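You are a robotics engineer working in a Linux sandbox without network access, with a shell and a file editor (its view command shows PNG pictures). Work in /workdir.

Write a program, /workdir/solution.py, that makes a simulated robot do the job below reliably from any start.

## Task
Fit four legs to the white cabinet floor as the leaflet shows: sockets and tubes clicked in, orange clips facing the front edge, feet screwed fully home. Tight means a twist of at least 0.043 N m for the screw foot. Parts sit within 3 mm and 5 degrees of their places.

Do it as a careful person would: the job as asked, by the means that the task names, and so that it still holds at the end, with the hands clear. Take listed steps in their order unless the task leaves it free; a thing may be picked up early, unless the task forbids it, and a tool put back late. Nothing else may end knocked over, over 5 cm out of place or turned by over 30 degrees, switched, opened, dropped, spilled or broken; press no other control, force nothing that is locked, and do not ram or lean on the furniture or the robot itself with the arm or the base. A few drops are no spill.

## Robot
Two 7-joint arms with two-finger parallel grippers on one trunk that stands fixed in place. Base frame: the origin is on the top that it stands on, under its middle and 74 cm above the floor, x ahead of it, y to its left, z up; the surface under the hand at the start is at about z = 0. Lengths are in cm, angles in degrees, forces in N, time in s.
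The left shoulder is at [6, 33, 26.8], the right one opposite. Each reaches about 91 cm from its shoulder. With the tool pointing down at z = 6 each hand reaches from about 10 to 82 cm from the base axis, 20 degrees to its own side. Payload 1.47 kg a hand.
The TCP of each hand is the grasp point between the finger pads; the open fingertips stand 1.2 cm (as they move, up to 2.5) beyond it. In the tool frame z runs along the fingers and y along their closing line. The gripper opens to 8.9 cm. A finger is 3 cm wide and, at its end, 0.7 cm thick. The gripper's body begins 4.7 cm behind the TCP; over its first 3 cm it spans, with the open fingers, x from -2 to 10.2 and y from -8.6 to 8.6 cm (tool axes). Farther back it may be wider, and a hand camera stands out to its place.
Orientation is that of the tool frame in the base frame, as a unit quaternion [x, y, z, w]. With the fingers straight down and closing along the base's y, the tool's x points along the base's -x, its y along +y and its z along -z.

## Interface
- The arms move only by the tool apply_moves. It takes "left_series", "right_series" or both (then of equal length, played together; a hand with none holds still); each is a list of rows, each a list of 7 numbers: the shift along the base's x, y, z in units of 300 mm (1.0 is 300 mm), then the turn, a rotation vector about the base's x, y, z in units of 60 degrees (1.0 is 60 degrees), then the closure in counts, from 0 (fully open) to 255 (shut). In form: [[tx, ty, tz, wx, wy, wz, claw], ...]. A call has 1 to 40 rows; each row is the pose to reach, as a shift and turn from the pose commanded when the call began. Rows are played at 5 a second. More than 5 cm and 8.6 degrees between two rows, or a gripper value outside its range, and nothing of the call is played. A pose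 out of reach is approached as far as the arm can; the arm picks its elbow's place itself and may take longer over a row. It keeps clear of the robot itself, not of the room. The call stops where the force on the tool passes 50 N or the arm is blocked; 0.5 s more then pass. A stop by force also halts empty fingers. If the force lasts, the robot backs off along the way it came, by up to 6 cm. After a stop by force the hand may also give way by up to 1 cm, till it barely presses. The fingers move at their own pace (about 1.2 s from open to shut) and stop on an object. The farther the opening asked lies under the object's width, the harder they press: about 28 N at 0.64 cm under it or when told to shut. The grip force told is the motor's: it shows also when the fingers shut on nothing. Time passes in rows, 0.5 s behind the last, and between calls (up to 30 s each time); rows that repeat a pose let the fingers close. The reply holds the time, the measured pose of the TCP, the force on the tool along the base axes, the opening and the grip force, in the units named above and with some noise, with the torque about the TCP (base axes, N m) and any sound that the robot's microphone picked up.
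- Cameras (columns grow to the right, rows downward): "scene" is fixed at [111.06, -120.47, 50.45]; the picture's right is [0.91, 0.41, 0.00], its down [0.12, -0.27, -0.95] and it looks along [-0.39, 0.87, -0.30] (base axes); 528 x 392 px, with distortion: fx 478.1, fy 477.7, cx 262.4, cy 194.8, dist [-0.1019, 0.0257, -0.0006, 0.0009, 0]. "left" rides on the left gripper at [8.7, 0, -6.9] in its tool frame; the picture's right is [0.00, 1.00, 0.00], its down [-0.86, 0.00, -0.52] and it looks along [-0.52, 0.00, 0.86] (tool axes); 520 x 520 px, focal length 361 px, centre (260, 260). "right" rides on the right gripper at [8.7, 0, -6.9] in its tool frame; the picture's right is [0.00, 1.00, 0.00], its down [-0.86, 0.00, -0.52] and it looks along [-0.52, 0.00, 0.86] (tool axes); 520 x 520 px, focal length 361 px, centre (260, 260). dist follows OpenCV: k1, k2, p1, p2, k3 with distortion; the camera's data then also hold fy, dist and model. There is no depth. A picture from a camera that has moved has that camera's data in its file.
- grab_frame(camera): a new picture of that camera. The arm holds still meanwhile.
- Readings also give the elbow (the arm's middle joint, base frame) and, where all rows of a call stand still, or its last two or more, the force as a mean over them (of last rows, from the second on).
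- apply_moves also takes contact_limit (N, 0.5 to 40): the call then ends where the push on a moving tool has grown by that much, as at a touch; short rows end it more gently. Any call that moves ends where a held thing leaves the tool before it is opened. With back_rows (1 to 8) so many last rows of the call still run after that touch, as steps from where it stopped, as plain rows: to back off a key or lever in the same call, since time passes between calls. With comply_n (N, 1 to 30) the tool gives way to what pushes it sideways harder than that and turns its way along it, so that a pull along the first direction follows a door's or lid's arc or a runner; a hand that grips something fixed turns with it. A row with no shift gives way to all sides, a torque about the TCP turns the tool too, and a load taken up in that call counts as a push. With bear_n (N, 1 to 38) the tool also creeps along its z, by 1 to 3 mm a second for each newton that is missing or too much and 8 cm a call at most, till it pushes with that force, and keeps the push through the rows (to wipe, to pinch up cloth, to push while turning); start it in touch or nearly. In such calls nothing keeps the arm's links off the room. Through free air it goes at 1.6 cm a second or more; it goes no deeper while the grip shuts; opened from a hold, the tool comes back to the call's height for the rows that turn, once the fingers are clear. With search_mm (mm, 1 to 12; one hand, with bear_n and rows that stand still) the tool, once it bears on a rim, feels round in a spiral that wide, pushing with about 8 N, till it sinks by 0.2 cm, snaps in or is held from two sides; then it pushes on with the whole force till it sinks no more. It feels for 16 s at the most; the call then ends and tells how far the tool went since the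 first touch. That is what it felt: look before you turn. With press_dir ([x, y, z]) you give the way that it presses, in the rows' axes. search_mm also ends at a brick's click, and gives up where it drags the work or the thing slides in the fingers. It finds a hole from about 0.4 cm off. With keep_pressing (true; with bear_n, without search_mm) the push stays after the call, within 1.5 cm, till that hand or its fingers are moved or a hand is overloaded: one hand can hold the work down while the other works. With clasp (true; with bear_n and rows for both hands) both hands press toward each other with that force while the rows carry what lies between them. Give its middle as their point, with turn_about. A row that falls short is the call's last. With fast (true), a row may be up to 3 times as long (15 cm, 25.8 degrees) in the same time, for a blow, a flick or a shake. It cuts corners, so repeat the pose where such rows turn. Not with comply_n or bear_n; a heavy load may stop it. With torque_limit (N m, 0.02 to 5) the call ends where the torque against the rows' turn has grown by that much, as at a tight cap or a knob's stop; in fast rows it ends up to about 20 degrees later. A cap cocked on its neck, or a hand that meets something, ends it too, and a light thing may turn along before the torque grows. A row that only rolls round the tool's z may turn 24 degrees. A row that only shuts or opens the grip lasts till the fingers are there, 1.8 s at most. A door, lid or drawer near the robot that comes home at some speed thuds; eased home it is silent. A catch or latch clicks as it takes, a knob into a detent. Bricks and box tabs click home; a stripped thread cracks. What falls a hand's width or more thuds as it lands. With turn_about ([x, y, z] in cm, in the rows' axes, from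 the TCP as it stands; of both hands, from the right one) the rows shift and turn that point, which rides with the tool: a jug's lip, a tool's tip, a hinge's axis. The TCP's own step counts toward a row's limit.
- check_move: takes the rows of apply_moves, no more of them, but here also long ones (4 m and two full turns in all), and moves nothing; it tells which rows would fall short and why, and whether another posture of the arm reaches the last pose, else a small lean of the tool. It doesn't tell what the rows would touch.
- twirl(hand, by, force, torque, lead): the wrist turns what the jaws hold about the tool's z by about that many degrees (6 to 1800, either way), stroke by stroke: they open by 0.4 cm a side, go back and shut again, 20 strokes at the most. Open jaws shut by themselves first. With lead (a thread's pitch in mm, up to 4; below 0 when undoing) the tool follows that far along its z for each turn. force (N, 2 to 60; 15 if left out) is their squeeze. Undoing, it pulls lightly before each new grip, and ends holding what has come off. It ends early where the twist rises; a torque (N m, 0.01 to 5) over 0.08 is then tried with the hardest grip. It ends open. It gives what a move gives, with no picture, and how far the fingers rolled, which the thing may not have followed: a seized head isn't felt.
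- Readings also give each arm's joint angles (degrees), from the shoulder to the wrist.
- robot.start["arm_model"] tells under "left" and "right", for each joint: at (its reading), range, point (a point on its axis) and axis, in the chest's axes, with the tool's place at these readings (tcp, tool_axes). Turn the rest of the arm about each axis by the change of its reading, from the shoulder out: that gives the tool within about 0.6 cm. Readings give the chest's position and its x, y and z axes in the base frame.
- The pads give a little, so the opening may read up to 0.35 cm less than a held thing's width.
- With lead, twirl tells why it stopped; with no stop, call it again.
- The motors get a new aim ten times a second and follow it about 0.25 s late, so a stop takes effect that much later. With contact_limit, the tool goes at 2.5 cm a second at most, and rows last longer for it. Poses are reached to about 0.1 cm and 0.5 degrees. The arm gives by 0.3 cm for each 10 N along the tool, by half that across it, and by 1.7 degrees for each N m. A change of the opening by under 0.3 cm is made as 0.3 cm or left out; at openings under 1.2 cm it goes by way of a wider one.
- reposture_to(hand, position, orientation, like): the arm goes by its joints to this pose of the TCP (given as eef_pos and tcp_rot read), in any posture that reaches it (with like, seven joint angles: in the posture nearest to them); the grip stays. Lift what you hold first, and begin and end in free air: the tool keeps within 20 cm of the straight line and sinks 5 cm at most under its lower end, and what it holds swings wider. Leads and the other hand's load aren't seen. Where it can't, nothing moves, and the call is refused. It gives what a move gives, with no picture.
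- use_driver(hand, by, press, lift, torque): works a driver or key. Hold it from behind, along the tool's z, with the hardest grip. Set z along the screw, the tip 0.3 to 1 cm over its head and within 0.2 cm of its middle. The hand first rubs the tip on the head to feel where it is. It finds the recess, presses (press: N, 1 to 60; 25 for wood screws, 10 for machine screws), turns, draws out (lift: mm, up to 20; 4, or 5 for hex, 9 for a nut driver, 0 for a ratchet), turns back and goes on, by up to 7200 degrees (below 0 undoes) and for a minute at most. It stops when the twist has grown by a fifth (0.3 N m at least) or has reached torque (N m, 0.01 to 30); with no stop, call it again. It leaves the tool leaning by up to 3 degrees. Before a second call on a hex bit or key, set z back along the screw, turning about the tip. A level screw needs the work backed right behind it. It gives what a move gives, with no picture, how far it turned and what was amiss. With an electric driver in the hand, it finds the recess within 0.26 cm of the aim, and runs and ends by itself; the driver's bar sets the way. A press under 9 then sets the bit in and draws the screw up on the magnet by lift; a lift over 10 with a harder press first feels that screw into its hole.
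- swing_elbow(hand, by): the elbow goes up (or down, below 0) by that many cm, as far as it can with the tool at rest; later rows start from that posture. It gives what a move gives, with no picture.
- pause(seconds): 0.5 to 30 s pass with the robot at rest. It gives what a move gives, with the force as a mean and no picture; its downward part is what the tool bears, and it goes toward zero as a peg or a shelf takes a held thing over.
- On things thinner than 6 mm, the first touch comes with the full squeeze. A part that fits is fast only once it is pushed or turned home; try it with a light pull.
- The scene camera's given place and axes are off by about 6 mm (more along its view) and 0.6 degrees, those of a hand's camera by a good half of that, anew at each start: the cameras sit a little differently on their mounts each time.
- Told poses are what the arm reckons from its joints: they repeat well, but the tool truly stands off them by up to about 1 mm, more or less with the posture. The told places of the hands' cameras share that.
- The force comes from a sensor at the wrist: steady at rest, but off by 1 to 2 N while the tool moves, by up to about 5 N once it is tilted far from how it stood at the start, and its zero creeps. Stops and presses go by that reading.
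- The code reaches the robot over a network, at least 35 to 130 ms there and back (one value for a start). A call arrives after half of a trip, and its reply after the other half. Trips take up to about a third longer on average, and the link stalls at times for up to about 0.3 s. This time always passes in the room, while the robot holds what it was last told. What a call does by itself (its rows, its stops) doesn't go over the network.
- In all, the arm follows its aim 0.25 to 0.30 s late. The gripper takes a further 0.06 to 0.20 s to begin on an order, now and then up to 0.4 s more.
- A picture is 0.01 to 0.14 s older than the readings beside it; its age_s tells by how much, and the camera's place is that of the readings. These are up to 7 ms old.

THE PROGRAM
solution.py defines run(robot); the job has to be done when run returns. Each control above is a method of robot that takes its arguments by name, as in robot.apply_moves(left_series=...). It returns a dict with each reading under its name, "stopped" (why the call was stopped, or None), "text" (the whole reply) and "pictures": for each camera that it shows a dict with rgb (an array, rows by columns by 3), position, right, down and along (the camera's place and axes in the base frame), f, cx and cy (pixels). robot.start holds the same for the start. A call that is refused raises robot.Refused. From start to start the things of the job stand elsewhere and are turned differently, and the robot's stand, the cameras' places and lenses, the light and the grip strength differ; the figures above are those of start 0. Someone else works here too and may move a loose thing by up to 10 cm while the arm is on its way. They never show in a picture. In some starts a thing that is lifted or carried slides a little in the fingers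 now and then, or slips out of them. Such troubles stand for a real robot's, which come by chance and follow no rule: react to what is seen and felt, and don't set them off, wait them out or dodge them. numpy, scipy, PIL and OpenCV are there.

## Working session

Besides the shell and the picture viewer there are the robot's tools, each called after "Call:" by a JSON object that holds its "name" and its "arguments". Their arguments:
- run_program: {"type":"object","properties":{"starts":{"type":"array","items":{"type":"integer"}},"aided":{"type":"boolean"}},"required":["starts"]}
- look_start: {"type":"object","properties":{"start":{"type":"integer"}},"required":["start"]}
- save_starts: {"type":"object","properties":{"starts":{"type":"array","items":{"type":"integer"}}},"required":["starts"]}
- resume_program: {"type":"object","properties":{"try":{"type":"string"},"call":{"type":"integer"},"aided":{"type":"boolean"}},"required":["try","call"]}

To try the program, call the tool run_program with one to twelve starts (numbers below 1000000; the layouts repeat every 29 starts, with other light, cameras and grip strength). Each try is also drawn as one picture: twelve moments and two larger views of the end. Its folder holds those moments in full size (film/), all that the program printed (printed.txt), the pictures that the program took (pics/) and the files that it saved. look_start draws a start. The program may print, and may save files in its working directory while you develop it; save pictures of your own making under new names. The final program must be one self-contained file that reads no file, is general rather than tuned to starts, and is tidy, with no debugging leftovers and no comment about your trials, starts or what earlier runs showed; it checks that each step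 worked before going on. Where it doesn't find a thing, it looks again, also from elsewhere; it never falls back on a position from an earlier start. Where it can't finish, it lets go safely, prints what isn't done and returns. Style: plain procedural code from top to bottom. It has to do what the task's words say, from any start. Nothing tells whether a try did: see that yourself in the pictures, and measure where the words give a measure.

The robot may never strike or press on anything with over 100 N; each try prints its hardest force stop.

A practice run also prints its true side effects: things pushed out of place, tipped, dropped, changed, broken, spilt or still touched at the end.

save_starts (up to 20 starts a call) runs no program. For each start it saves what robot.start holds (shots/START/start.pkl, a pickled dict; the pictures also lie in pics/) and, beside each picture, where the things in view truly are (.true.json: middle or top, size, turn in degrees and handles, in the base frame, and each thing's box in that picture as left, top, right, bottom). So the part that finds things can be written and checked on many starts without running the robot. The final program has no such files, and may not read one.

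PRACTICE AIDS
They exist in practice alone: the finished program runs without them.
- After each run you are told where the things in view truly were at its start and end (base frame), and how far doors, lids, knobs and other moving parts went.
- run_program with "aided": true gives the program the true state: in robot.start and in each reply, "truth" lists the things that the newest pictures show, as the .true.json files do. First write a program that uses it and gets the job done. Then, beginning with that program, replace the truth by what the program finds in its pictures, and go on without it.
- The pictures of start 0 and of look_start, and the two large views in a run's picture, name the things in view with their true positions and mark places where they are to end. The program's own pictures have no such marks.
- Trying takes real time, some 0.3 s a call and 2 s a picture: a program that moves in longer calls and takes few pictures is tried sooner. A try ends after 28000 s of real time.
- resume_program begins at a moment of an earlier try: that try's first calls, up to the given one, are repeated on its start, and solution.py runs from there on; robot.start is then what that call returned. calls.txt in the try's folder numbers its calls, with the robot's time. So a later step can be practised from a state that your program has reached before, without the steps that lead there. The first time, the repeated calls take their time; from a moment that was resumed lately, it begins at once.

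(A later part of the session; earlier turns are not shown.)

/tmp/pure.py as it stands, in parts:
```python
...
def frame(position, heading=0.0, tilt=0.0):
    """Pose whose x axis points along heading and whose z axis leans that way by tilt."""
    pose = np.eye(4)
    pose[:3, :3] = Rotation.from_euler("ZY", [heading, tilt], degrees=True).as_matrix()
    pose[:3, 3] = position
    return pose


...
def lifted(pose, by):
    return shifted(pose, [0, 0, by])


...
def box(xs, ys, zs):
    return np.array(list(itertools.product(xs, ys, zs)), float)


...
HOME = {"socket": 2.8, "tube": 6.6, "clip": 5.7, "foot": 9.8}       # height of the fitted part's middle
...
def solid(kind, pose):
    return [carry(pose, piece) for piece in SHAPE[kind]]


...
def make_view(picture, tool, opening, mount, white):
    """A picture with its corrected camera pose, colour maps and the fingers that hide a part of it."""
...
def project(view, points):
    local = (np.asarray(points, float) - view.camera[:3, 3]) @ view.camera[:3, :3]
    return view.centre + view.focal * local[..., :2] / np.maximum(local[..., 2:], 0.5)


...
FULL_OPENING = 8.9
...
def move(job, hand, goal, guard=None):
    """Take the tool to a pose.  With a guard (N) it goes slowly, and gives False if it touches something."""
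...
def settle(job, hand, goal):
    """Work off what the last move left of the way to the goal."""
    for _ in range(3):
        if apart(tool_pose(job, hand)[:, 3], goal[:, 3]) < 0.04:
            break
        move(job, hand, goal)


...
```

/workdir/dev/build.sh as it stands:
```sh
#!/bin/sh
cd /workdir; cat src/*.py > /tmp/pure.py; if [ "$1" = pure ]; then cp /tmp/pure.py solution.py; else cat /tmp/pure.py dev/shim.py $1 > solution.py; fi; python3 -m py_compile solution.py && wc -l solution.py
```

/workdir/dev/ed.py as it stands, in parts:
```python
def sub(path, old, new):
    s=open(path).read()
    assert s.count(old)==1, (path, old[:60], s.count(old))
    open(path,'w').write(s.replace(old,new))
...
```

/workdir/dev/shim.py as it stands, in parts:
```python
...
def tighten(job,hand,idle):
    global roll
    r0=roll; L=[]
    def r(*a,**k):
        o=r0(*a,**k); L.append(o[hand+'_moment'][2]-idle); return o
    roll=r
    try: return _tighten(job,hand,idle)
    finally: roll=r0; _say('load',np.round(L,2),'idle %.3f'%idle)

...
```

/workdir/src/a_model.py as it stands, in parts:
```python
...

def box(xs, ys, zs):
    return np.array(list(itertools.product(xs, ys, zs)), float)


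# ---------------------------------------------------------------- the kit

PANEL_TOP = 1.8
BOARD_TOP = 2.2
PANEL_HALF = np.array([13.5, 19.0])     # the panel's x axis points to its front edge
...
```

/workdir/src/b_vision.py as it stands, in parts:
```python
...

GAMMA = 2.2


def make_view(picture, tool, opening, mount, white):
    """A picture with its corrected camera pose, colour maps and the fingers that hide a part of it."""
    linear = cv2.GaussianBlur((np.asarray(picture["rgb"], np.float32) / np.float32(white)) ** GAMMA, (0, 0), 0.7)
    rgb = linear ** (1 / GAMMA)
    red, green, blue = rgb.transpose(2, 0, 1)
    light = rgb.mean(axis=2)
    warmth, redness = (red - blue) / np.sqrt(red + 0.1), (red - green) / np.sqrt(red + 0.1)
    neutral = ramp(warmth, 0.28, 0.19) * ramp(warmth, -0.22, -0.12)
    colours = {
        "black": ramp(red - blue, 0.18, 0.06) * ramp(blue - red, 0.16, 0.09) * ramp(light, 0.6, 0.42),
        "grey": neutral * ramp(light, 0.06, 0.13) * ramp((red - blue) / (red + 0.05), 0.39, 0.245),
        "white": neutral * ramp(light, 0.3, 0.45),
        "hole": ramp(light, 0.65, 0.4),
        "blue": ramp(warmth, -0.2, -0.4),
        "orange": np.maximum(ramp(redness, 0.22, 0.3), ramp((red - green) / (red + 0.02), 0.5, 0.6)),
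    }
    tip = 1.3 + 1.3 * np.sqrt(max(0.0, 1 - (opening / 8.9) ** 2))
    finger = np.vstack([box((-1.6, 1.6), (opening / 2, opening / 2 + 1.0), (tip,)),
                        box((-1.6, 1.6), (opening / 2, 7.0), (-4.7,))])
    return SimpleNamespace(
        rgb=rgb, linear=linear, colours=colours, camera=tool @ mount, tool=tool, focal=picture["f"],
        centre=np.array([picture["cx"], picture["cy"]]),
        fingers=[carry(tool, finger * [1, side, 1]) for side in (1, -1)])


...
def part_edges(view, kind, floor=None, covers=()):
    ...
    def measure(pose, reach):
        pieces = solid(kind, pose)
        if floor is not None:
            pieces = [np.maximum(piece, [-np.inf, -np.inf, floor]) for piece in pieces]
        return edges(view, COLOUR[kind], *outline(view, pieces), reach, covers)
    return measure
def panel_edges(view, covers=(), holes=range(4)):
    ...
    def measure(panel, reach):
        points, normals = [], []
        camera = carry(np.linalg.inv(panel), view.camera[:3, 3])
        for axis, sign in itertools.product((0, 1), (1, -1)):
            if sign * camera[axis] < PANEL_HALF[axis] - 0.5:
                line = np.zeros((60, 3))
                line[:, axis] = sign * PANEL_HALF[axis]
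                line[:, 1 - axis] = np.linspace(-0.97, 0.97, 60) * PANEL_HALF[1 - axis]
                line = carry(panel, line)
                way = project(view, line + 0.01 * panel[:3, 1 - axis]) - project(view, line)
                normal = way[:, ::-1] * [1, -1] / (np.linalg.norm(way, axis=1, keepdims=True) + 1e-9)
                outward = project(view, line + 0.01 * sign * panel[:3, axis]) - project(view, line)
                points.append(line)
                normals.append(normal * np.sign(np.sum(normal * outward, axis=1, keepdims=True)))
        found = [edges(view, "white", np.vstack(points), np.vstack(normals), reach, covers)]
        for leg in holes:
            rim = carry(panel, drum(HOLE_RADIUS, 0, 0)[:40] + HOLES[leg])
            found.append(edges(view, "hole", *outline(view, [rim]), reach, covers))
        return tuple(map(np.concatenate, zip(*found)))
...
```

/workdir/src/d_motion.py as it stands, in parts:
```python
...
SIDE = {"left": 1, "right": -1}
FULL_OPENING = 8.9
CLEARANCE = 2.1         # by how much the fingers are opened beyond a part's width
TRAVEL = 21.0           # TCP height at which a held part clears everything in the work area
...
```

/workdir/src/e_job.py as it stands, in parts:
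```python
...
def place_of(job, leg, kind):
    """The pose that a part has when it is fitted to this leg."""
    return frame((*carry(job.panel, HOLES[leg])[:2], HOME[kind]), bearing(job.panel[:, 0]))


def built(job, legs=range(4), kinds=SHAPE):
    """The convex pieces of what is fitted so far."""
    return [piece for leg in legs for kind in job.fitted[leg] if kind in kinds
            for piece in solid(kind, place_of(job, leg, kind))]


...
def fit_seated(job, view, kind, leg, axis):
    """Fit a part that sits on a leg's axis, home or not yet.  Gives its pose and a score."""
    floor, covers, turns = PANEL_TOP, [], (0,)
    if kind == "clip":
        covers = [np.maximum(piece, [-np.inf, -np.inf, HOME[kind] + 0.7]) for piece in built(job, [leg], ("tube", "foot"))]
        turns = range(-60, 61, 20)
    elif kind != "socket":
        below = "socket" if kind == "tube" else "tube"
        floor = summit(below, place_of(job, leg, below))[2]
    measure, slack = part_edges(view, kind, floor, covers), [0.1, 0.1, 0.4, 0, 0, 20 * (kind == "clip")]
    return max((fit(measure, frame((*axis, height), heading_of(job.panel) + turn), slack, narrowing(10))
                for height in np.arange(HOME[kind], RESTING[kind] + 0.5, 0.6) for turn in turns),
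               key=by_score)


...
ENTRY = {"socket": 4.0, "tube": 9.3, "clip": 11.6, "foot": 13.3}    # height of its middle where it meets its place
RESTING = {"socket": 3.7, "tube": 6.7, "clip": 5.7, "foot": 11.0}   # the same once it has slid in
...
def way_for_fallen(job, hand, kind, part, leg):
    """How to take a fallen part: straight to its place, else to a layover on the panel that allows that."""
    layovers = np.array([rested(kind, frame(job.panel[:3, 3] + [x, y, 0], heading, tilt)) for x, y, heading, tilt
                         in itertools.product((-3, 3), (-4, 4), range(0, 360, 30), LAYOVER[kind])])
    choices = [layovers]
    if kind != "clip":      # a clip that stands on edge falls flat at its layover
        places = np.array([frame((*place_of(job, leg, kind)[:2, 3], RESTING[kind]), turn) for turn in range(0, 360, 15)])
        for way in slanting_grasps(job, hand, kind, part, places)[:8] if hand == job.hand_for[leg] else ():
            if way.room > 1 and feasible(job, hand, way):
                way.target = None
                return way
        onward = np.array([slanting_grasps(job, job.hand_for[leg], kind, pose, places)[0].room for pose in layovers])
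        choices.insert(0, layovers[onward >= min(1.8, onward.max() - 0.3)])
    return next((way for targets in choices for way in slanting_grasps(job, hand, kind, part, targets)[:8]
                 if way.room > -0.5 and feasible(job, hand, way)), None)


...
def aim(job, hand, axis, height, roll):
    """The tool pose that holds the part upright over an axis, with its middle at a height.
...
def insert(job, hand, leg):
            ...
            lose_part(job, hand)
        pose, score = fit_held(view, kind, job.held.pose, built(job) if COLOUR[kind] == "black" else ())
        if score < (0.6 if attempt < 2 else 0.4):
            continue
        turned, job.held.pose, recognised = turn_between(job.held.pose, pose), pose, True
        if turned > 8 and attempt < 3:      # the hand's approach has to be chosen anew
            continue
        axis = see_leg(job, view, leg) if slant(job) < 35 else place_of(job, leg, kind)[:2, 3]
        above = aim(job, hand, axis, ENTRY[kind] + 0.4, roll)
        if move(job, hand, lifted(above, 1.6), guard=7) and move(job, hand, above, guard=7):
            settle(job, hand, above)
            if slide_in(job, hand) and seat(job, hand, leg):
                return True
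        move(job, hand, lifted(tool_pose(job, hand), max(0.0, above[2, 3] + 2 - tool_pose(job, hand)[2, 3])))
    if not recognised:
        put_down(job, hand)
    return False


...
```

```bash
cd /workdir && cat > /tmp/e2.py <<'EOF'
exec(open('/workdir/dev/ed.py').read())
import re
for p in (D,E):
    s=open(p).read(); s=re.sub(r'\broll\(job','roll_hand(job',s); open(p,'w').write(s)
s=open('/workdir/dev/shim.py').read()
s=s.replace('global roll\n','global roll_hand\n').replace('r0=roll;','r0=roll_hand;').replace('    roll=r\n','    roll_hand=r\n').replace('finally: roll=r0','finally: roll_hand=r0')
open('/workdir/dev/shim.py','w').write(s)
sub(B,'def make_view(picture, tool, opening, mount, white):','def make_view(picture, tool, gap, mount, white):')
sub(B,'''    tip = 1.3 + 1.3 * np.sqrt(max(0.0, 1 - (opening / 8.9) ** 2))
    finger = np.vstack([box((-1.6, 1.6), (opening / 2, opening / 2 + 1.0), (tip,)),
                        box((-1.6, 1.6), (opening / 2, 7.0), (-4.7,))])
''','''    tip = 1.3 + 1.3 * np.sqrt(max(0.0, 1 - (gap / FULL_OPENING) ** 2))
    finger = np.vstack([box((-1.6, 1.6), (gap / 2, gap / 2 + 1.0), (tip,)), box((-1.6, 1.6), (gap / 2, 7.0), (-4.7,))])
''')
sub(B,'GAMMA = 2.2\n','GAMMA = 2.2\nFULL_OPENING = 8.9\n')
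sub(D,'FULL_OPENING = 8.9\n','')
sub(B,'''                outward = project(view''','''                away = project(view''')
sub(B,'np.sum(normal * outward,','np.sum(normal * away,')
sub(E,'''        covers = [np.maximum(piece, [-np.inf, -np.inf, HOME[kind] + 0.7]) for piece in built(job, [leg], ("tube", "foot"))]
''','''        covers = above(built(job, [leg], ("tube", "foot")), HOME[kind] + 0.7)
''')
sub(B,'''        pieces = solid(kind, pose)
        if floor is not None:
            pieces = [np.maximum(piece, [-np.inf, -np.inf, floor]) for piece in pieces]
''','''        pieces = solid(kind, pose) if floor is None else above(solid(kind, pose), floor)
''')
sub(A,'''def box(xs, ys, zs):
    return np.array(list(itertools.product(xs, ys, zs)), float)
''','''def box(xs, ys, zs):
    return np.array(list(itertools.product(xs, ys, zs)), float)


def above(pieces, height):
    """Upright convex pieces, cut off below a height."""
    return [np.maximum(piece, [-np.inf, -np.inf, height]) for piece in pieces]
''')
sub(E,'''        above = aim(job, hand, axis, ENTRY[kind] + 0.4, roll)
        if move(job, hand, lifted(above, 1.6), guard=7) and move(job, hand, above, guard=7):
            settle(job, hand, above)
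''','''        entry = aim(job, hand, axis, ENTRY[kind] + 0.4, roll)
        if move(job, hand, lifted(entry, 1.6), guard=7) and move(job, hand, entry, guard=7):
            settle(job, hand, entry)
''')
sub(E,'max(0.0, above[2, 3] + 2','max(0.0, entry[2, 3] + 2')
sub(E,'''        places = np.array([frame((*place_of(job, leg, kind)[:2, 3], RESTING[kind]), turn) for turn in range(0, 360, 15)])
''','''        axis = place_of(job, leg, kind)[:2, 3]
        places = np.array([frame((*axis, RESTING[kind]), turn) for turn in range(0, 360, 15)])
''')
EOF
python3 /tmp/e2.py; grep -n "above" src/*.py | grep -v '"""'; dev/build.sh pure; awk 'length>120 {print FILENAME": "FNR": "length}' src/*.py; cat dev/ed.py
```

```text
src/a_model.py:94:def above(pieces, height):
src/b_vision.py:167:        pieces = solid(kind, pose) if floor is None else above(solid(kind, pose), floor)
src/e_job.py:114:        covers = above(built(job, [leg], ("tube", "foot")), HOME[kind] + 0.7)
src/e_job.py:127:GRIP_HEIGHT = {"socket": 2.2, "tube": 2.3, "clip": 2.1, "foot": 2.4}        # TCP above an upright part's middle
1459 solution.py
def sub(path, old, new):
    s=open(path).read()
    assert s.count(old)==1, (path, old[:60], s.count(old))
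    open(path,'w').write(s.replace(old,new))
def between(path, start, end, new):
    s=open(path).read(); i=s.index(start); j=s.index(end,i)
    open(path,'w').write(s[:i]+new+s[j:])
A,B,C,D,E=['/workdir/src/'+f for f in ('a_model.py','b_vision.py','c_parts.py','d_motion.py','e_job.py')]
```

Call:
{"name": "run_program", "arguments": {"starts": [100,101,102,103,104,105,106,107,108,109,110,111]}}

```text
start 100: the program ran to its end; ended at 1120 s after 720 calls; force stops 0; side effects: none; picture: runs/032_start100/film.png
truly, at the start (base frame, cm): cabinet floor panel middle [54.4, -5.9, 0.9], turned 86.0 degrees; toe kick clip middle [67.9, -39.7, 2.9], turned -175.0 degrees; toe kick clip middle [70.4, 24.4, 2.9], turned -3.0 degrees; leg socket middle [60.5, -45.4, 3.2], turned 95.0 degrees; leg tube middle [53.0, -46.0, 4.7], turned 95.0 degrees; screw foot middle [45.4, -46.6, 2.9], turned 95.0 degrees; leg socket middle [62.4, 21.2, 3.2], turned 87.0 degrees; leg tube middle [54.9, 21.6, 4.7], turned 87.0 degrees; screw foot middle [47.2, 22.1, 2.9], turned 87.0 degrees; leg socket middle [59.8, -36.6, 3.2], turned 95.0 degrees; leg tube middle [52.3, -37.2, 4.7], turned 95.0 degrees; screw foot middle [39.6, -36.6, 2.5], turned 122.0 degrees; leg socket middle [62.9, 30.0, 3.2], turned 87.0 degrees; leg tube middle [55.4, 30.4, 4.7], turned 87.0 degrees; screw foot middle [47.7, 30.9, 2.9], turned 87.0 degrees; leg leaflet middle [24.1, 1.0, 13.3], turned 81.0 degrees
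truly, at the end (base frame, cm): cabinet floor panel middle [53.6, -5.8, 0.9], turned 86.0 degrees; toe kick clip middle [61.8, -20.5, 5.7], turned 86.0 degrees; toe kick clip middle [63.7, 7.5, 5.7], turned 86.0 degrees; leg socket middle [61.1, -20.4, 2.8], turned 118.0 degrees; leg tube middle [61.1, -20.4, 6.6], turned 121.0 degrees; screw foot middle [61.1, -20.4, 9.8], turned 125.0 degrees; leg socket middle [46.1, 8.7, 2.8], turned 68.0 degrees; leg tube middle [46.1, 8.7, 6.6], turned 69.0 degrees; screw foot middle [46.1, 8.7, 9.8], turned 72.0 degrees; leg socket middle [44.1, -19.2, 2.8], turned 123.0 degrees; leg tube middle [44.1, -19.2, 6.6], turned 120.0 degrees; screw foot middle [44.1, -19.2, 9.8], turned 153.0 degrees; leg socket middle [63.0, 7.5, 2.8], turned 65.0 degrees; leg tube middle [63.0, 7.5, 6.6], turned 60.0 degrees; screw foot middle [63.0, 7.5, 9.8], turned 136.0 degrees; teal crew t-shirt middle [22.8, -51.3, 4.4], its own corners (two of the hem, then the upper outer ends) [[32.2, -50.5, 0.3], [21.8, -53.2, 0.2], [30.9, -38.4, 1.2], [29.7, -57.2, 0.1]], the middle of its top edge [11.8, -48.1, 0.4], 12% lying open
Setback: a foot does not come tight.
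Setback: the leg's place is not where it was.
Leg 1 (front): done.
Leg 2 (front): done.
Leg 3 (back): done.
Leg 4 (back): done.

start 101: the program ran to its end; ended at 900 s after 548 calls; force stops 0; side effects: none; picture: runs/032_start101/film.png
truly, at the start (base frame, cm): cabinet floor panel middle [55.7, -3.1, 0.9], turned -176.0 degrees; toe kick clip middle [63.6, -41.3, 2.9], turned 171.0 degrees; toe kick clip middle [65.5, 22.4, 2.9], turned -9.0 degrees; leg socket middle [55.1, -45.2, 3.2], turned 81.0 degrees; leg tube middle [47.7, -44.1, 4.7], turned 81.0 degrees; screw foot middle [40.1, -43.0, 2.9], turned 81.0 degrees; leg socket middle [57.2, 20.1, 3.2], turned 81.0 degrees; leg tube middle [49.8, 21.3, 4.7], turned 81.0 degrees; screw foot middle [42.2, 22.6, 2.9], turned 81.0 degrees; leg socket middle [56.5, -36.5, 3.2], turned 81.0 degrees; leg tube middle [49.0, -35.4, 4.7], turned 81.0 degrees; screw foot middle [41.4, -34.3, 2.9], turned 81.0 degrees; leg socket middle [58.7, 28.8, 3.2], turned 81.0 degrees; leg tube middle [51.3, 30.0, 4.7], turned 81.0 degrees; screw foot middle [43.7, 31.3, 2.9], turned 81.0 degrees; leg leaflet middle [19.6, -6.1, 13.3], turned 90.0 degrees
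truly, at the end (base frame, cm): cabinet floor panel middle [54.4, -2.7, 0.9], turned -175.0 degrees; toe kick clip middle [39.7, 5.5, 5.7], turned -176.0 degrees; toe kick clip middle [67.7, 7.6, 5.7], turned -176.0 degrees; leg socket middle [39.7, 4.7, 2.8], turned 140.0 degrees; leg tube middle [69.0, -10.0, 6.6], turned 120.0 degrees; screw foot middle [39.7, 4.7, 9.8], turned 144.0 degrees; leg socket middle [41.1, -12.3, 2.8], turned 39.0 degrees; leg tube middle [41.1, -12.2, 6.6], turned 40.0 degrees; screw foot middle [41.1, -12.2, 9.8], turned 41.0 degrees; leg socket middle [69.0, -10.0, 2.8], turned 105.0 degrees; leg tube middle [39.7, 4.7, 6.6], turned 128.0 degrees; screw foot middle [69.0, -10.0, 9.8], turned 101.0 degrees; leg socket middle [67.6, 6.9, 2.8], turned 58.0 degrees; leg tube middle [67.6, 6.9, 6.6], turned 58.0 degrees; screw foot middle [67.6, 6.9, 9.8], turned 58.0 degrees; left leg board middle [51.8, -40.3, 1.1], turned 81.0 degrees
Leg 1 (front): done.
Leg 2 (front): done.
Leg 3 (back): done.
Leg 4 (back): done.

start 102: the program ran to its end; ended at 868 s after 545 calls; force stops 0; side effects: none; picture: runs/032_start102/film.png
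truly, at the start (base frame, cm): cabinet floor panel middle [53.2, -6.8, 0.9], turned -88.0 degrees; toe kick clip middle [64.7, -48.1, 2.9], turned 160.0 degrees; toe kick clip middle [66.7, 22.3, 2.9], turned -1.0 degrees; leg socket middle [55.7, -50.4, 3.2], turned 70.0 degrees; leg tube middle [48.6, -47.8, 4.7], turned 70.0 degrees; screw foot middle [41.3, -45.3, 2.9], turned 70.0 degrees; leg socket middle [58.8, 18.7, 3.2], turned 89.0 degrees; leg tube middle [51.3, 18.8, 4.7], turned 89.0 degrees; screw foot middle [43.6, 18.9, 2.9], turned 89.0 degrees; leg socket middle [58.6, -42.1, 3.2], turned 70.0 degrees; leg tube middle [51.5, -39.6, 4.7], turned 70.0 degrees; screw foot middle [44.3, -37.0, 2.9], turned 70.0 degrees; leg socket middle [58.9, 27.5, 3.2], turned 89.0 degrees; leg tube middle [51.4, 27.6, 4.7], turned 89.0 degrees; screw foot middle [39.1, 34.1, 2.5], turned 84.0 degrees; leg leaflet middle [22.8, -2.3, 13.3], turned 83.0 degrees
truly, at the end (base frame, cm): cabinet floor panel middle [52.4, -6.7, 0.9], turned -89.0 degrees; toe kick clip middle [43.6, -20.8, 5.7], turned -87.0 degrees; toe kick clip middle [42.9, 7.1, 5.7], turned -89.0 degrees; leg socket middle [61.3, -20.5, 2.8], turned 102.0 degrees; leg tube middle [61.3, -20.5, 6.6], turned 102.0 degrees; screw foot middle [61.3, -20.4, 9.8], turned 107.0 degrees; leg socket middle [60.6, 7.5, 2.8], turned 80.0 degrees; leg tube middle [60.6, 7.5, 6.6], turned 80.0 degrees; screw foot middle [60.6, 7.5, 9.8], turned 90.0 degrees; leg socket middle [44.3, -20.9, 2.8], turned 96.0 degrees; leg tube middle [44.3, -20.9, 6.6], turned 95.0 degrees; screw foot middle [44.3, -20.9, 9.8], turned 95.0 degrees; leg socket middle [43.6, 7.1, 2.8], turned 61.0 degrees; leg tube middle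 [43.6, 7.1, 6.6], turned 62.0 degrees; screw foot middle [43.6, 7.1, 9.8], turned 52.0 degrees; left leg board middle [53.3, -44.9, 1.1], turned 70.0 degrees
Leg 1 (front): done.
Leg 2 (front): done.
Leg 3 (back): done.
Leg 4 (back): done.

start 103: the program ran to its end; ended at 900 s after 541 calls; force stops 0; side effects: none; picture: runs/032_start103/film.png
truly, at the start (base frame, cm): cabinet floor panel middle [56.0, -13.3, 0.9], turned 96.0 degrees; toe kick clip middle [65.3, -53.4, 2.9], turned 159.0 degrees; toe kick clip middle [68.5, 19.7, 2.9], turned 6.0 degrees; leg socket middle [56.2, -55.4, 3.2], turned 69.0 degrees; leg tube middle [49.2, -52.8, 4.7], turned 69.0 degrees; screw foot middle [42.0, -50.1, 2.9], turned 69.0 degrees; leg socket middle [61.1, 15.3, 3.2], turned 96.0 degrees; leg tube middle [53.7, 14.5, 4.7], turned 96.0 degrees; screw foot middle [46.0, 13.8, 2.9], turned 96.0 degrees; leg socket middle [59.3, -47.2, 3.2], turned 69.0 degrees; leg tube middle [52.3, -44.5, 4.7], turned 69.0 degrees; screw foot middle [45.1, -41.8, 2.9], turned 69.0 degrees; leg socket middle [60.3, 24.0, 3.2], turned 96.0 degrees; leg tube middle [52.8, 23.3, 4.7], turned 96.0 degrees; screw foot middle [45.0, 27.8, 2.5], turned -107.0 degrees; leg leaflet middle [23.2, -4.4, 13.3], turned 102.0 degrees
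truly, at the end (base frame, cm): cabinet floor panel middle [55.3, -13.1, 0.9], turned 96.0 degrees; toe kick clip middle [66.0, -26.0, 5.7], turned 97.0 degrees; toe kick clip middle [63.1, 1.8, 5.7], turned 97.0 degrees; leg socket middle [65.3, -26.1, 2.8], turned 99.0 degrees; leg tube middle [65.3, -26.1, 6.6], turned 100.0 degrees; screw foot middle [48.4, -27.9, 9.8], turned 103.0 degrees; leg socket middle [62.3, 1.8, 2.8], turned 83.0 degrees; leg tube middle [45.4, -0.1, 6.6], turned 76.0 degrees; screw foot middle [45.4, -0.1, 9.8], turned 87.0 degrees; leg socket middle [48.4, -27.9, 2.8], turned 90.0 degrees; leg tube middle [48.4, -27.9, 6.6], turned 89.0 degrees; screw foot middle [65.3, -26.1, 9.8], turned 92.0 degrees; leg socket middle [45.4, -0.1, 2.8], turned 65.0 degrees; leg tube middle [62.3, 1.8, 6.6], turned 78.0 degrees; screw foot middle [62.3, 1.8, 9.8], turned -124.0 degrees; left leg board middle [54.0, -49.9, 1.1], turned 69.0 degrees
Leg 1 (front): done.
Leg 2 (front): done.
Leg 3 (back): done.
Leg 4 (back): done.

start 104: the program ran to its end; ended at 979 s after 596 calls; force stops 0; side effects: none; picture: runs/032_start104/film.png
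truly, at the start (base frame, cm): cabinet floor panel middle [55.5, -9.8, 0.9], turned 85.0 degrees; toe kick clip middle [70.1, -40.3, 2.9], turned -179.0 degrees; toe kick clip middle [67.4, 29.7, 2.9], turned 17.0 degrees; leg socket middle [62.4, -45.6, 3.2], turned 91.0 degrees; leg tube middle [54.9, -45.8, 4.7], turned 91.0 degrees; screw foot middle [42.4, -49.9, 2.5], turned -175.0 degrees; leg socket middle [61.0, 23.9, 3.2], turned 107.0 degrees; leg tube middle [53.8, 21.8, 4.7], turned 107.0 degrees; screw foot middle [46.4, 19.6, 2.9], turned 107.0 degrees; leg socket middle [62.2, -36.8, 3.2], turned 91.0 degrees; leg tube middle [54.7, -37.0, 4.7], turned 91.0 degrees; screw foot middle [41.6, -41.7, 2.5], turned -100.0 degrees; leg socket middle [58.5, 32.4, 3.2], turned 107.0 degrees; leg tube middle [51.3, 30.2, 4.7], turned 107.0 degrees; screw foot middle [43.9, 28.1, 2.9], turned 107.0 degrees; right leg board middle [55.9, 27.0, 1.1], turned 107.0 degrees
truly, at the end (base frame, cm): cabinet floor panel middle [54.8, -9.8, 0.9], turned 84.0 degrees; toe kick clip middle [62.7, -24.6, 5.7], turned 84.0 degrees; toe kick clip middle [65.4, 3.2, 5.7], turned 84.0 degrees; leg socket middle [45.0, -23.0, 2.8], turned 118.0 degrees; leg tube middle [61.9, -24.6, 6.6], turned 112.0 degrees; screw foot middle [61.9, -24.6, 9.8], turned -140.0 degrees; leg socket middle [64.6, 3.3, 2.8], turned 87.0 degrees; leg tube middle [64.6, 3.3, 6.6], turned 82.0 degrees; screw foot middle [47.7, 4.9, 9.8], turned 93.0 degrees; leg socket middle [61.9, -24.6, 2.8], turned 102.0 degrees; leg tube middle [45.0, -23.0, 6.6], turned 110.0 degrees; screw foot middle [45.0, -23.0, 9.8], turned -68.0 degrees; leg socket middle [47.7, 4.9, 2.8], turned 73.0 degrees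; leg tube middle [47.7, 4.9, 6.6], turned 75.0 degrees; screw foot middle [64.6, 3.3, 9.8], turned 161.0 degrees; teal crew t-shirt middle [22.8, -51.3, 4.4], its own corners (two of the hem, then the upper outer ends) [[32.2, -50.5, 0.3], [21.8, -53.2, 0.2], [30.9, -38.4, 1.2], [29.7, -57.2, 0.1]], the middle of its top edge [11.8, -48.1, 0.4], 12% lying open
Leg 1 (front): done.
Leg 2 (front): done.
Leg 3 (back): done.
Leg 4 (back): done.

start 105: the program ran to its end; ended at 924 s after 581 calls; force stops 0; side effects: none; picture: runs/032_start105/film.png
truly, at the start (base frame, cm): cabinet floor panel middle [52.8, -6.8, 0.9], turned 89.0 degrees; toe kick clip middle [69.2, -40.1, 2.9], turned -176.0 degrees; toe kick clip middle [69.1, 27.8, 2.9], turned 11.0 degrees; leg socket middle [61.8, -45.8, 3.2], turned 94.0 degrees; leg tube middle [54.4, -46.4, 4.7], turned 94.0 degrees; screw foot middle [46.7, -47.0, 2.9], turned 94.0 degrees; leg socket middle [62.1, 22.7, 3.2], turned 101.0 degrees; leg tube middle [54.7, 21.3, 4.7], turned 101.0 degrees; screw foot middle [47.2, 19.9, 2.9], turned 101.0 degrees; leg socket middle [61.1, -37.0, 3.2], turned 94.0 degrees; leg tube middle [53.7, -37.6, 4.7], turned 94.0 degrees; screw foot middle [39.1, -32.3, 2.5], turned 122.0 degrees; leg socket middle [60.4, 31.4, 3.2], turned 101.0 degrees; leg tube middle [53.1, 30.0, 4.7], turned 101.0 degrees; screw foot middle [45.5, 28.5, 2.9], turned 101.0 degrees; left leg board middle [57.5, -41.7, 1.1], turned 94.0 degrees
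truly, at the end (base frame, cm): cabinet floor panel middle [52.0, -6.7, 0.9], turned 89.0 degrees; toe kick clip middle [60.9, -21.0, 5.7], turned 88.0 degrees; toe kick clip middle [61.6, 7.0, 5.7], turned 87.0 degrees; leg socket middle [60.2, -20.9, 2.8], turned 117.0 degrees; leg tube middle [60.2, -20.9, 6.6], turned 119.0 degrees; screw foot middle [43.3, -20.6, 9.8], turned 136.0 degrees; leg socket middle [60.8, 7.1, 2.8], turned 82.0 degrees; leg tube middle [60.8, 7.1, 6.6], turned 86.0 degrees; screw foot middle [43.8, 7.4, 9.8], turned 89.0 degrees; leg socket middle [43.2, -20.6, 2.8], turned 117.0 degrees; leg tube middle [43.2, -20.6, 6.6], turned 119.0 degrees; screw foot middle [60.2, -20.9, 9.8], turned 132.0 degrees; leg socket middle [43.8, 7.4, 2.8], turned 68.0 degrees; leg tube middle [43.8, 7.4, 6.6], turned 139.0 degrees; screw foot middle [60.8, 7.0, 9.8], turned 149.0 degrees; teal crew t-shirt middle [22.8, -51.3, 4.4], its own corners (two of the hem, then the upper outer ends) [[32.2, -50.5, 0.3], [21.8, -53.2, 0.2], [30.9, -38.4, 1.2], [29.7, -57.2, 0.1]], the middle of its top edge [11.8, -48.1, 0.4], 12% lying open
Setback: the leg's place is not where it was.
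Setback: the leg's place is not where it was.
Leg 1 (front): done.
Leg 2 (front): done.
Leg 3 (back): done.
Leg 4 (back): done.

start 106: the program ran to its end; ended at 852 s after 537 calls; force stops 0; side effects: none; picture: runs/032_start106/film.png
truly, at the start (base frame, cm): cabinet floor panel middle [52.6, -8.0, 0.9], turned 96.0 degrees; toe kick clip middle [67.2, -42.5, 2.9], turned 170.0 degrees; toe kick clip middle [68.1, 22.5, 2.9], turned -6.0 degrees; leg socket middle [58.6, -46.2, 3.2], turned 80.0 degrees; leg tube middle [51.2, -45.0, 4.7], turned 80.0 degrees; screw foot middle [39.2, -48.5, 2.5], turned -142.0 degrees; leg socket middle [60.0, 19.6, 3.2], turned 84.0 degrees; leg tube middle [52.5, 20.3, 4.7], turned 84.0 degrees; screw foot middle [39.4, 18.3, 2.5], turned -177.0 degrees; leg socket middle [60.1, -37.6, 3.2], turned 80.0 degrees; leg tube middle [52.7, -36.3, 4.7], turned 80.0 degrees; screw foot middle [40.3, -33.3, 2.5], turned -175.0 degrees; leg socket middle [60.8, 28.3, 3.2], turned 84.0 degrees; leg tube middle [53.4, 29.1, 4.7], turned 84.0 degrees; screw foot middle [45.7, 29.8, 2.9], turned 84.0 degrees; leg leaflet middle [23.8, -8.7, 13.3], turned 96.0 degrees
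truly, at the end (base frame, cm): cabinet floor panel middle [51.8, -7.9, 0.9], turned 96.0 degrees; toe kick clip middle [62.5, -20.8, 5.7], turned 97.0 degrees; toe kick clip middle [59.6, 7.1, 5.7], turned 97.0 degrees; leg socket middle [61.7, -20.9, 2.8], turned 107.0 degrees; leg tube middle [44.8, -22.7, 6.6], turned 108.0 degrees; screw foot middle [44.8, -22.7, 9.8], turned -110.0 degrees; leg socket middle [41.9, 5.2, 2.8], turned 60.0 degrees; leg tube middle [41.9, 5.2, 6.6], turned 60.0 degrees; screw foot middle [41.9, 5.2, 9.8], turned 167.0 degrees; leg socket middle [44.8, -22.7, 2.8], turned 98.0 degrees; leg tube middle [61.7, -20.9, 6.6], turned 96.0 degrees; screw foot middle [61.7, -20.9, 9.8], turned -158.0 degrees; leg socket middle [58.8, 6.9, 2.8], turned 63.0 degrees; leg tube middle [58.8, 6.9, 6.6], turned 62.0 degrees; screw foot middle [58.8, 6.9, 9.8], turned 68.0 degrees; teal crew t-shirt middle [22.8, -51.3, 4.4], its own corners (two of the hem, then the upper outer ends) [[32.2, -50.5, 0.3], [21.8, -53.2, 0.2], [30.9, -38.4, 1.2], [29.7, -57.2, 0.1]], the middle of its top edge [11.8, -48.1, 0.4], 12% lying open
Leg 1 (front): done.
Leg 2 (front): done.
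Leg 3 (back): done.
Leg 4 (back): done.

start 107: the program ran to its end; ended at 998 s after 622 calls; force stops 0; side effects: none; picture: runs/032_start107/film.png
truly, at the start (base frame, cm): cabinet floor panel middle [54.0, -5.7, 0.9], turned 90.0 degrees; toe kick clip middle [67.7, -43.2, 2.9], turned 179.0 degrees; toe kick clip middle [66.0, 30.4, 2.9], turned 11.0 degrees; leg socket middle [59.8, -48.1, 3.2], turned 89.0 degrees; leg tube middle [52.3, -48.0, 4.7], turned 89.0 degrees; screw foot middle [44.6, -47.9, 2.9], turned 89.0 degrees; leg socket middle [59.0, 25.3, 3.2], turned 101.0 degrees; leg tube middle [51.7, 23.9, 4.7], turned 101.0 degrees; screw foot middle [44.1, 22.5, 2.9], turned 101.0 degrees; leg socket middle [60.0, -39.3, 3.2], turned 89.0 degrees; leg tube middle [52.5, -39.2, 4.7], turned 89.0 degrees; screw foot middle [39.7, -37.0, 2.5], turned -25.0 degrees; leg socket middle [57.4, 34.0, 3.2], turned 101.0 degrees; leg tube middle [50.0, 32.6, 4.7], turned 101.0 degrees; screw foot middle [42.4, 31.1, 2.9], turned 101.0 degrees; leg leaflet middle [23.5, 1.9, 13.3], turned 83.0 degrees
truly, at the end (base frame, cm): cabinet floor panel middle [53.3, -5.5, 0.9], turned 89.0 degrees; toe kick clip middle [62.4, -19.7, 5.7], turned 91.0 degrees; toe kick clip middle [62.7, 8.4, 5.7], turned 90.0 degrees; leg socket middle [61.7, -19.6, 2.8], turned 118.0 degrees; leg tube middle [44.7, -19.5, 6.6], turned 125.0 degrees; screw foot middle [61.7, -19.7, 9.8], turned 126.0 degrees; leg socket middle [44.9, 8.5, 2.8], turned 74.0 degrees; leg tube middle [44.9, 8.5, 6.6], turned 77.0 degrees; screw foot middle [61.9, 8.4, 9.8], turned 91.0 degrees; leg socket middle [44.7, -19.5, 2.8], turned 115.0 degrees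; leg tube middle [61.7, -19.6, 6.6], turned 110.0 degrees; screw foot middle [44.7, -19.5, 9.8], turned 3.0 degrees; leg socket middle [61.9, 8.4, 2.8], turned 77.0 degrees; leg tube middle [61.9, 8.4, 6.6], turned 78.0 degrees; screw foot middle [44.9, 8.5, 9.8], turned 70.0 degrees; teal crew t-shirt middle [22.8, -51.3, 4.4], its own corners (two of the hem, then the upper outer ends) [[32.2, -50.5, 0.3], [21.8, -53.2, 0.2], [30.9, -38.4, 1.2], [29.7, -57.2, 0.1]], the middle of its top edge [11.8, -48.1, 0.4], 12% lying open
Leg 1 (front): done.
Leg 2 (front): done.
Leg 3 (back): done.
Leg 4 (back): done.

start 108: the program ran to its end; ended at 844 s after 531 calls; force stops 0; side effects: none; picture: runs/032_start108/film.png
truly, at the start (base frame, cm): cabinet floor panel middle [52.2, -6.5, 0.9], turned 88.0 degrees; toe kick clip middle [63.8, -42.4, 2.9], turned 170.0 degrees; toe kick clip middle [64.6, 29.8, 2.9], turned 13.0 degrees; leg socket middle [55.3, -46.0, 3.2], turned 80.0 degrees; leg tube middle [47.9, -44.7, 4.7], turned 80.0 degrees; screw foot middle [40.3, -43.4, 2.9], turned 80.0 degrees; leg socket middle [57.8, 24.4, 3.2], turned 103.0 degrees; leg tube middle [50.5, 22.7, 4.7], turned 103.0 degrees; screw foot middle [43.0, 21.0, 2.9], turned 103.0 degrees; leg socket middle [56.8, -37.4, 3.2], turned 80.0 degrees; leg tube middle [49.4, -36.1, 4.7], turned 80.0 degrees; screw foot middle [41.8, -34.7, 2.9], turned 80.0 degrees; leg socket middle [55.8, 33.0, 3.2], turned 103.0 degrees; leg tube middle [48.5, 31.3, 4.7], turned 103.0 degrees; screw foot middle [41.0, 29.5, 2.9], turned 103.0 degrees; leg leaflet middle [19.6, -3.0, 13.3], turned 79.0 degrees
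truly, at the end (base frame, cm): cabinet floor panel middle [51.5, -6.5, 0.9], turned 88.0 degrees; toe kick clip middle [60.2, -20.8, 5.7], turned 88.0 degrees; toe kick clip middle [61.4, 7.2, 5.7], turned 88.0 degrees; leg socket middle [59.4, -20.8, 2.8], turned 107.0 degrees; leg tube middle [42.5, -20.1, 6.6], turned 115.0 degrees; screw foot middle [59.4, -20.8, 9.8], turned 111.0 degrees; leg socket middle [60.6, 7.2, 2.8], turned 86.0 degrees; leg tube middle [43.6, 7.8, 6.6], turned 81.0 degrees; screw foot middle [43.6, 7.8, 9.8], turned 92.0 degrees; leg socket middle [42.5, -20.1, 2.8], turned 104.0 degrees; leg tube middle [59.4, -20.8, 6.6], turned 96.0 degrees; screw foot middle [42.5, -20.1, 9.8], turned 104.0 degrees; leg socket middle [43.6, 7.8, 2.8], turned 69.0 degrees; leg tube middle [60.6, 7.2, 6.6], turned 79.0 degrees; screw foot middle [60.6, 7.2, 9.8], turned 87.0 degrees; left leg board middle [52.0, -41.0, 1.1], turned 80.0 degrees
Leg 1 (front): done.
Leg 2 (front): done.
Leg 3 (back): done.
Leg 4 (back): done.

start 109: the program ran to its end; ended at 864 s after 541 calls; force stops 0; side effects: none; picture: runs/032_start109/film.png
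truly, at the start (base frame, cm): cabinet floor panel middle [56.6, -7.1, 0.9], turned 102.0 degrees; toe kick clip middle [68.7, -40.3, 2.9], turned -170.0 degrees; toe kick clip middle [67.3, 23.8, 2.9], turned 0.0 degrees; leg socket middle [61.9, -46.7, 3.2], turned 100.0 degrees; leg tube middle [54.6, -48.1, 4.7], turned 100.0 degrees; screw foot middle [47.0, -49.5, 2.9], turned 100.0 degrees; leg socket middle [59.5, 20.1, 3.2], turned 90.0 degrees; leg tube middle [52.0, 20.1, 4.7], turned 90.0 degrees; screw foot middle [44.3, 20.1, 2.9], turned 90.0 degrees; leg socket middle [60.4, -38.1, 3.2], turned 100.0 degrees; leg tube middle [53.0, -39.4, 4.7], turned 100.0 degrees; screw foot middle [45.4, -40.8, 2.9], turned 100.0 degrees; leg socket middle [59.5, 28.9, 3.2], turned 90.0 degrees; leg tube middle [52.0, 28.9, 4.7], turned 90.0 degrees; screw foot middle [39.5, 34.1, 2.5], turned -64.0 degrees; leg leaflet middle [20.1, -0.3, 13.3], turned 99.0 degrees
truly, at the end (base frame, cm): cabinet floor panel middle [55.9, -7.0, 0.9], turned 101.0 degrees; toe kick clip middle [67.8, -18.9, 5.7], turned 102.0 degrees; toe kick clip middle [62.2, 8.6, 5.7], turned 102.0 degrees; leg socket middle [67.0, -19.1, 2.8], turned 125.0 degrees; leg tube middle [50.4, -22.5, 6.6], turned 129.0 degrees; screw foot middle [67.0, -19.1, 9.8], turned 134.0 degrees; leg socket middle [44.8, 5.0, 2.8], turned 67.0 degrees; leg tube middle [44.8, 5.0, 6.6], turned 69.0 degrees; screw foot middle [61.5, 8.3, 9.8], turned 86.0 degrees; leg socket middle [50.4, -22.5, 2.8], turned 117.0 degrees; leg tube middle [67.0, -19.1, 6.6], turned 120.0 degrees; screw foot middle [50.4, -22.5, 9.8], turned 124.0 degrees; leg socket middle [61.4, 8.4, 2.8], turned 71.0 degrees; leg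 tube middle [61.5, 8.4, 6.6], turned 71.0 degrees; screw foot middle [44.8, 5.0, 9.8], turned -97.0 degrees; teal crew t-shirt middle [22.8, -51.3, 4.4], its own corners (two of the hem, then the upper outer ends) [[32.2, -50.5, 0.3], [21.8, -53.2, 0.2], [30.9, -38.4, 1.2], [29.7, -57.2, 0.1]], the middle of its top edge [11.8, -48.1, 0.4], 12% lying open
Leg 1 (front): done.
Leg 2 (front): done.
Leg 3 (back): done.
Leg 4 (back): done.

start 110: the program ran to its end; ended at 875 s after 547 calls; force stops 0; side effects: none; picture: runs/032_start110/film.png
truly, at the start (base frame, cm): cabinet floor panel middle [55.2, -9.4, 0.9], turned -84.0 degrees; toe kick clip middle [66.3, -47.6, 2.9], turned 161.0 degrees; toe kick clip middle [67.4, 21.1, 2.9], turned 0.0 degrees; leg socket middle [57.3, -50.0, 3.2], turned 71.0 degrees; leg tube middle [50.2, -47.6, 4.7], turned 71.0 degrees; screw foot middle [41.5, -50.4, 2.5], turned 30.0 degrees; leg socket middle [59.6, 17.5, 3.2], turned 90.0 degrees; leg tube middle [52.1, 17.5, 4.7], turned 90.0 degrees; screw foot middle [44.4, 17.6, 2.9], turned 90.0 degrees; leg socket middle [60.1, -41.7, 3.2], turned 71.0 degrees; leg tube middle [53.0, -39.3, 4.7], turned 71.0 degrees; screw foot middle [45.7, -36.8, 2.9], turned 71.0 degrees; leg socket middle [59.7, 26.3, 3.2], turned 90.0 degrees; leg tube middle [52.2, 26.3, 4.7], turned 90.0 degrees; screw foot middle [44.5, 26.4, 2.9], turned 90.0 degrees; leg leaflet middle [22.7, -3.5, 13.3], turned 106.0 degrees
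truly, at the end (base frame, cm): cabinet floor panel middle [54.6, -9.3, 0.9], turned -84.0 degrees; toe kick clip middle [47.0, -24.2, 5.7], turned -83.0 degrees; toe kick clip middle [44.1, 3.7, 5.7], turned -83.0 degrees; leg socket middle [64.5, -22.4, 2.8], turned 100.0 degrees; leg tube middle [64.5, -22.4, 6.6], turned 100.0 degrees; screw foot middle [47.6, -24.1, 9.8], turned 71.0 degrees; leg socket middle [61.7, 5.5, 2.8], turned 79.0 degrees; leg tube middle [61.6, 5.5, 6.6], turned 81.0 degrees; screw foot middle [61.6, 5.5, 9.8], turned 84.0 degrees; leg socket middle [47.6, -24.1, 2.8], turned 91.0 degrees; leg tube middle [47.6, -24.1, 6.6], turned 90.0 degrees; screw foot middle [64.5, -22.4, 9.8], turned 90.0 degrees; leg socket middle [44.7, 3.8, 2.8], turned 61.0 degrees; leg tube middle [44.7, 3.8, 6.6], turned 61.0 degrees; screw foot middle [44.7, 3.8, 9.8], turned 65.0 degrees; teal crew t-shirt middle [22.8, -51.3, 4.4], its own corners (two of the hem, then the upper outer ends) [[32.2, -50.5, 0.3], [21.8, -53.2, 0.2], [30.9, -38.4, 1.2], [29.7, -57.2, 0.1]], the middle of its top edge [11.8, -48.1, 0.4], 12% lying open
Leg 1 (front): done.
Leg 2 (front): done.
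Leg 3 (back): done.
Leg 4 (back): done.

start 111: the program ran to its end; ended at 871 s after 560 calls; force stops 0; side effects: none; picture: runs/032_start111/film.png
truly, at the start (base frame, cm): cabinet floor panel middle [53.5, -8.9, 0.9], turned 84.0 degrees; toe kick clip middle [66.2, -41.0, 2.9], turned 178.0 degrees; toe kick clip middle [65.5, 22.1, 2.9], turned 1.0 degrees; leg socket middle [58.2, -45.8, 3.2], turned 88.0 degrees; leg tube middle [50.7, -45.5, 4.7], turned 88.0 degrees; screw foot middle [41.1, -50.7, 2.5], turned -163.0 degrees; leg socket middle [57.8, 18.3, 3.2], turned 91.0 degrees; leg tube middle [50.3, 18.2, 4.7], turned 91.0 degrees; screw foot middle [42.6, 18.1, 2.9], turned 91.0 degrees; leg socket middle [58.5, -37.0, 3.2], turned 88.0 degrees; leg tube middle [51.0, -36.7, 4.7], turned 88.0 degrees; screw foot middle [43.3, -36.5, 2.9], turned 88.0 degrees; leg socket middle [57.6, 27.1, 3.2], turned 91.0 degrees; leg tube middle [50.1, 27.0, 4.7], turned 91.0 degrees; screw foot middle [39.1, 33.1, 2.5], turned -170.0 degrees; leg leaflet middle [21.1, -5.1, 13.3], turned 95.0 degrees
truly, at the end (base frame, cm): cabinet floor panel middle [52.7, -8.8, 0.9], turned 84.0 degrees; toe kick clip middle [60.5, -23.8, 5.7], turned 85.0 degrees; toe kick clip middle [63.3, 4.3, 5.7], turned 85.0 degrees; leg socket middle [59.8, -23.6, 2.8], turned 112.0 degrees; leg tube middle [42.9, -21.9, 6.6], turned 121.0 degrees; screw foot middle [59.8, -23.6, 9.8], turned -124.0 degrees; leg socket middle [45.7, 6.0, 2.8], turned 72.0 degrees; leg tube middle [62.6, 4.3, 6.6], turned 81.0 degrees; screw foot middle [45.7, 5.9, 9.8], turned 79.0 degrees; leg socket middle [42.9, -21.9, 2.8], turned 110.0 degrees;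 leg tube middle [59.8, -23.6, 6.6], turned 102.0 degrees; screw foot middle [42.9, -21.9, 9.8], turned 115.0 degrees; leg socket middle [62.6, 4.3, 2.8], turned 71.0 degrees; leg tube middle [45.7, 6.0, 6.6], turned 65.0 degrees; screw foot middle [62.6, 4.3, 9.8], turned 164.0 degrees; teal crew t-shirt middle [22.8, -51.3, 4.4], its own corners (two of the hem, then the upper outer ends) [[32.2, -50.5, 0.3], [21.8, -53.2, 0.2], [30.9, -38.4, 1.2], [29.7, -57.2, 0.1]], the middle of its top edge [11.8, -48.1, 0.4], 12% lying open
Leg 1 (front): done.
Leg 2 (front): done.
Leg 3 (back): done.
Leg 4 (back): done.
```

```bash
cd /workdir && ls runs/032_start100 runs/032_start100/pics | head -30; wc -l runs/032_start100/calls.txt; head -5 runs/032_start100/calls.txt; sed -n 330,560p runs/032_start100/calls.txt | cut -c1-200
```

```text
runs/032_start100:
calls.txt
film
film.png
pics
printed.txt
solution.py

runs/032_start100/pics:
000_left.json
000_left.png
000_right.json
000_right.png
000_scene.json
000_scene.png
011_left.json
011_left.png
013_left.json
013_left.png
016_left.json
016_left.png
018_left.json
018_left.png
020_left.json
020_left.png
023_left.json
023_left.png
026_left.json
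026_left.png
032_right.json
720 runs/032_start100/calls.txt
1 4.6 s apply_moves
2 6.2 s apply_moves
3 7.7 s reposture_to
4 12.3 s apply_moves
5 13.9 s apply_moves
330 532.0 s apply_moves
331 532.8 s apply_moves
332 533.6 s apply_moves
333 534.4 s apply_moves
334 535.2 s apply_moves
335 536.0 s apply_moves
336 536.8 s apply_moves
337 537.6 s apply_moves
338 538.4 s apply_moves
339 539.1 s apply_moves
340 540.3 s apply_moves
341 541.5 s apply_moves
342 541.5 s grab_frame
343 542.7 s apply_moves
344 544.9 s apply_moves
345 544.9 s grab_frame
346 547.0 s apply_moves
347 548.2 s apply_moves
348 548.3 s grab_frame
349 549.4 s apply_moves
350 549.5 s grab_frame
351 551.5 s apply_moves
352 553.6 s apply_moves
353 555.2 s apply_moves
354 556.6 s apply_moves
355 557.4 s apply_moves
356 557.5 s grab_frame
357 559.3 s apply_moves
358 560.5 s apply_moves
359 561.3 s apply_moves
360 562.1 s apply_moves
361 562.9 s apply_moves
362 564.0 s pause
363 567.4 s apply_moves
364 569.0 s apply_moves
365 570.8 s apply_moves
366 572.9 s apply_moves
367 576.1 s apply_moves
368 577.3 s apply_moves
369 580.1 s apply_moves
370 582.0 s apply_moves
371 585.2 s apply_moves
372 586.4 s apply_moves
373 589.2 s apply_moves
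374 591.1 s apply_moves
375 594.3 s apply_moves
376 595.5 s apply_moves
377 598.3 s apply_moves
378 600.2 s apply_moves
379 603.8 s apply_moves
380 605.2 s apply_moves
381 608.0 s apply_moves
382 609.9 s apply_moves
383 611.0 s pause
384 612.0 s pause
385 613.1 s pause
386 614.2 s pause
387 615.2 s pause
388 616.3 s pause
389 622.7 s apply_moves
390 623.5 s apply_moves
391 624.3 s apply_moves
392 625.1 s apply_moves
393 625.9 s apply_moves
394 626.7 s apply_moves
395 627.5 s apply_moves
396 628.2 s apply_moves
397 629.0 s apply_moves
398 630.2 s apply_moves
399 631.2 s apply_moves
400 631.3 s grab_frame
401 632.6 s apply_moves
402 636.2 s apply_moves
403 638.1 s reposture_to
404 640.5 s apply_moves
405 640.6 s grab_frame
406 642.6 s apply_moves
407 644.0 s apply_moves
408 644.0 s grab_frame
409 646.0 s apply_moves
410 646.0 s grab_frame
411 648.1 s apply_moves
412 650.0 s apply_moves
413 651.6 s apply_moves
414 654.1 s apply_moves
415 654.9 s apply_moves
416 655.0 s grab_frame
417 656.8 s apply_moves
418 658.0 s apply_moves
419 658.8 s apply_moves
420 659.9 s pause
421 663.3 s apply_moves
422 665.1 s apply_moves
423 666.9 s apply_moves
424 668.8 s apply_moves
425 670.2 s apply_moves
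426 671.8 s apply_moves
427 673.1 s apply_moves
428 675.0 s apply_moves
429 676.1 s pause
430 677.1 s pause
431 678.2 s pause
432 679.3 s pause
433 680.3 s pause
434 681.4 s pause
435 693.0 s apply_moves
436 694.6 s apply_moves
437 696.7 s apply_moves
438 698.7 s apply_moves
439 699.7 s pause
440 700.8 s pause
441 701.9 s pause
442 702.9 s pause
443 704.0 s pause
444 705.0 s pause
445 714.4 s apply_moves
446 715.2 s apply_moves
447 716.0 s apply_moves
448 716.8 s apply_moves
449 717.5 s apply_moves
450 718.3 s apply_moves
451 719.1 s apply_moves
452 719.9 s apply_moves
453 720.7 s apply_moves
454 721.9 s apply_moves
455 723.7 s apply_moves
456 725.6 s apply_moves
457 726.7 s pause
458 727.8 s pause
459 728.8 s pause
460 729.9 s pause
461 731.0 s pause
462 732.0 s pause
463 738.4 s apply_moves
464 739.1 s apply_moves
465 739.9 s apply_moves
466 740.7 s apply_moves
467 741.5 s apply_moves
468 742.3 s apply_moves
469 743.1 s apply_moves
470 744.3 s apply_moves
471 746.7 s apply_moves
472 748.3 s apply_moves
473 749.3 s pause
474 750.4 s pause
475 751.5 s pause
476 752.5 s pause
477 753.6 s pause
478 754.6 s pause
479 755.6 s apply_moves
480 756.4 s apply_moves
481 757.2 s apply_moves
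482 758.0 s apply_moves
483 758.8 s apply_moves
484 759.6 s apply_moves
485 760.4 s apply_moves
486 761.2 s apply_moves
487 762.0 s apply_moves
488 762.8 s apply_moves
489 763.5 s apply_moves
490 764.3 s apply_moves
491 765.1 s apply_moves
492 765.9 s apply_moves
493 766.7 s apply_moves
494 767.5 s apply_moves
495 768.3 s apply_moves
496 769.1 s apply_moves
497 769.9 s apply_moves
498 770.7 s apply_moves
499 771.5 s apply_moves
500 772.7 s apply_moves
501 773.6 s apply_moves
502 775.6 s apply_moves
503 776.6 s pause
504 777.7 s pause
505 778.8 s pause
506 779.8 s pause
507 780.9 s pause
508 782.0 s pause
509 794.4 s apply_moves
510 796.0 s apply_moves
511 798.0 s apply_moves
512 800.1 s apply_moves
513 801.1 s pause
514 802.2 s pause
515 803.3 s pause
516 804.3 s pause
517 805.4 s pause
518 806.5 s pause
519 817.6 s apply_moves
520 819.5 s apply_moves
521 821.5 s apply_moves
522 823.6 s apply_moves
523 824.6 s pause
524 825.7 s pause
525 826.8 s pause
526 827.8 s pause
527 828.9 s pause
528 830.0 s pause
529 841.5 s apply_moves
530 842.9 s apply_moves
531 844.9 s apply_moves
532 846.9 s apply_moves
533 847.9 s pause
534 849.0 s pause
535 850.0 s pause
536 851.1 s pause
537 852.2 s pause
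538 853.2 s pause
539 854.6 s apply_moves
540 855.4 s apply_moves
541 856.2 s apply_moves
542 857.0 s apply_moves
543 857.8 s apply_moves
544 858.6 s apply_moves
545 859.4 s apply_moves
546 860.1 s apply_moves
547 861.3 s apply_moves
548 862.9 s apply_moves
549 867.7 s apply_moves
550 869.3 s reposture_to
551 872.7 s apply_moves
552 873.8 s apply_moves
553 873.9 s grab_frame
554 876.0 s apply_moves
555 878.9 s apply_moves
556 880.7 s apply_moves
557 882.7 s apply_moves
558 883.7 s pause
559 884.8 s pause
560 885.8 s pause
```

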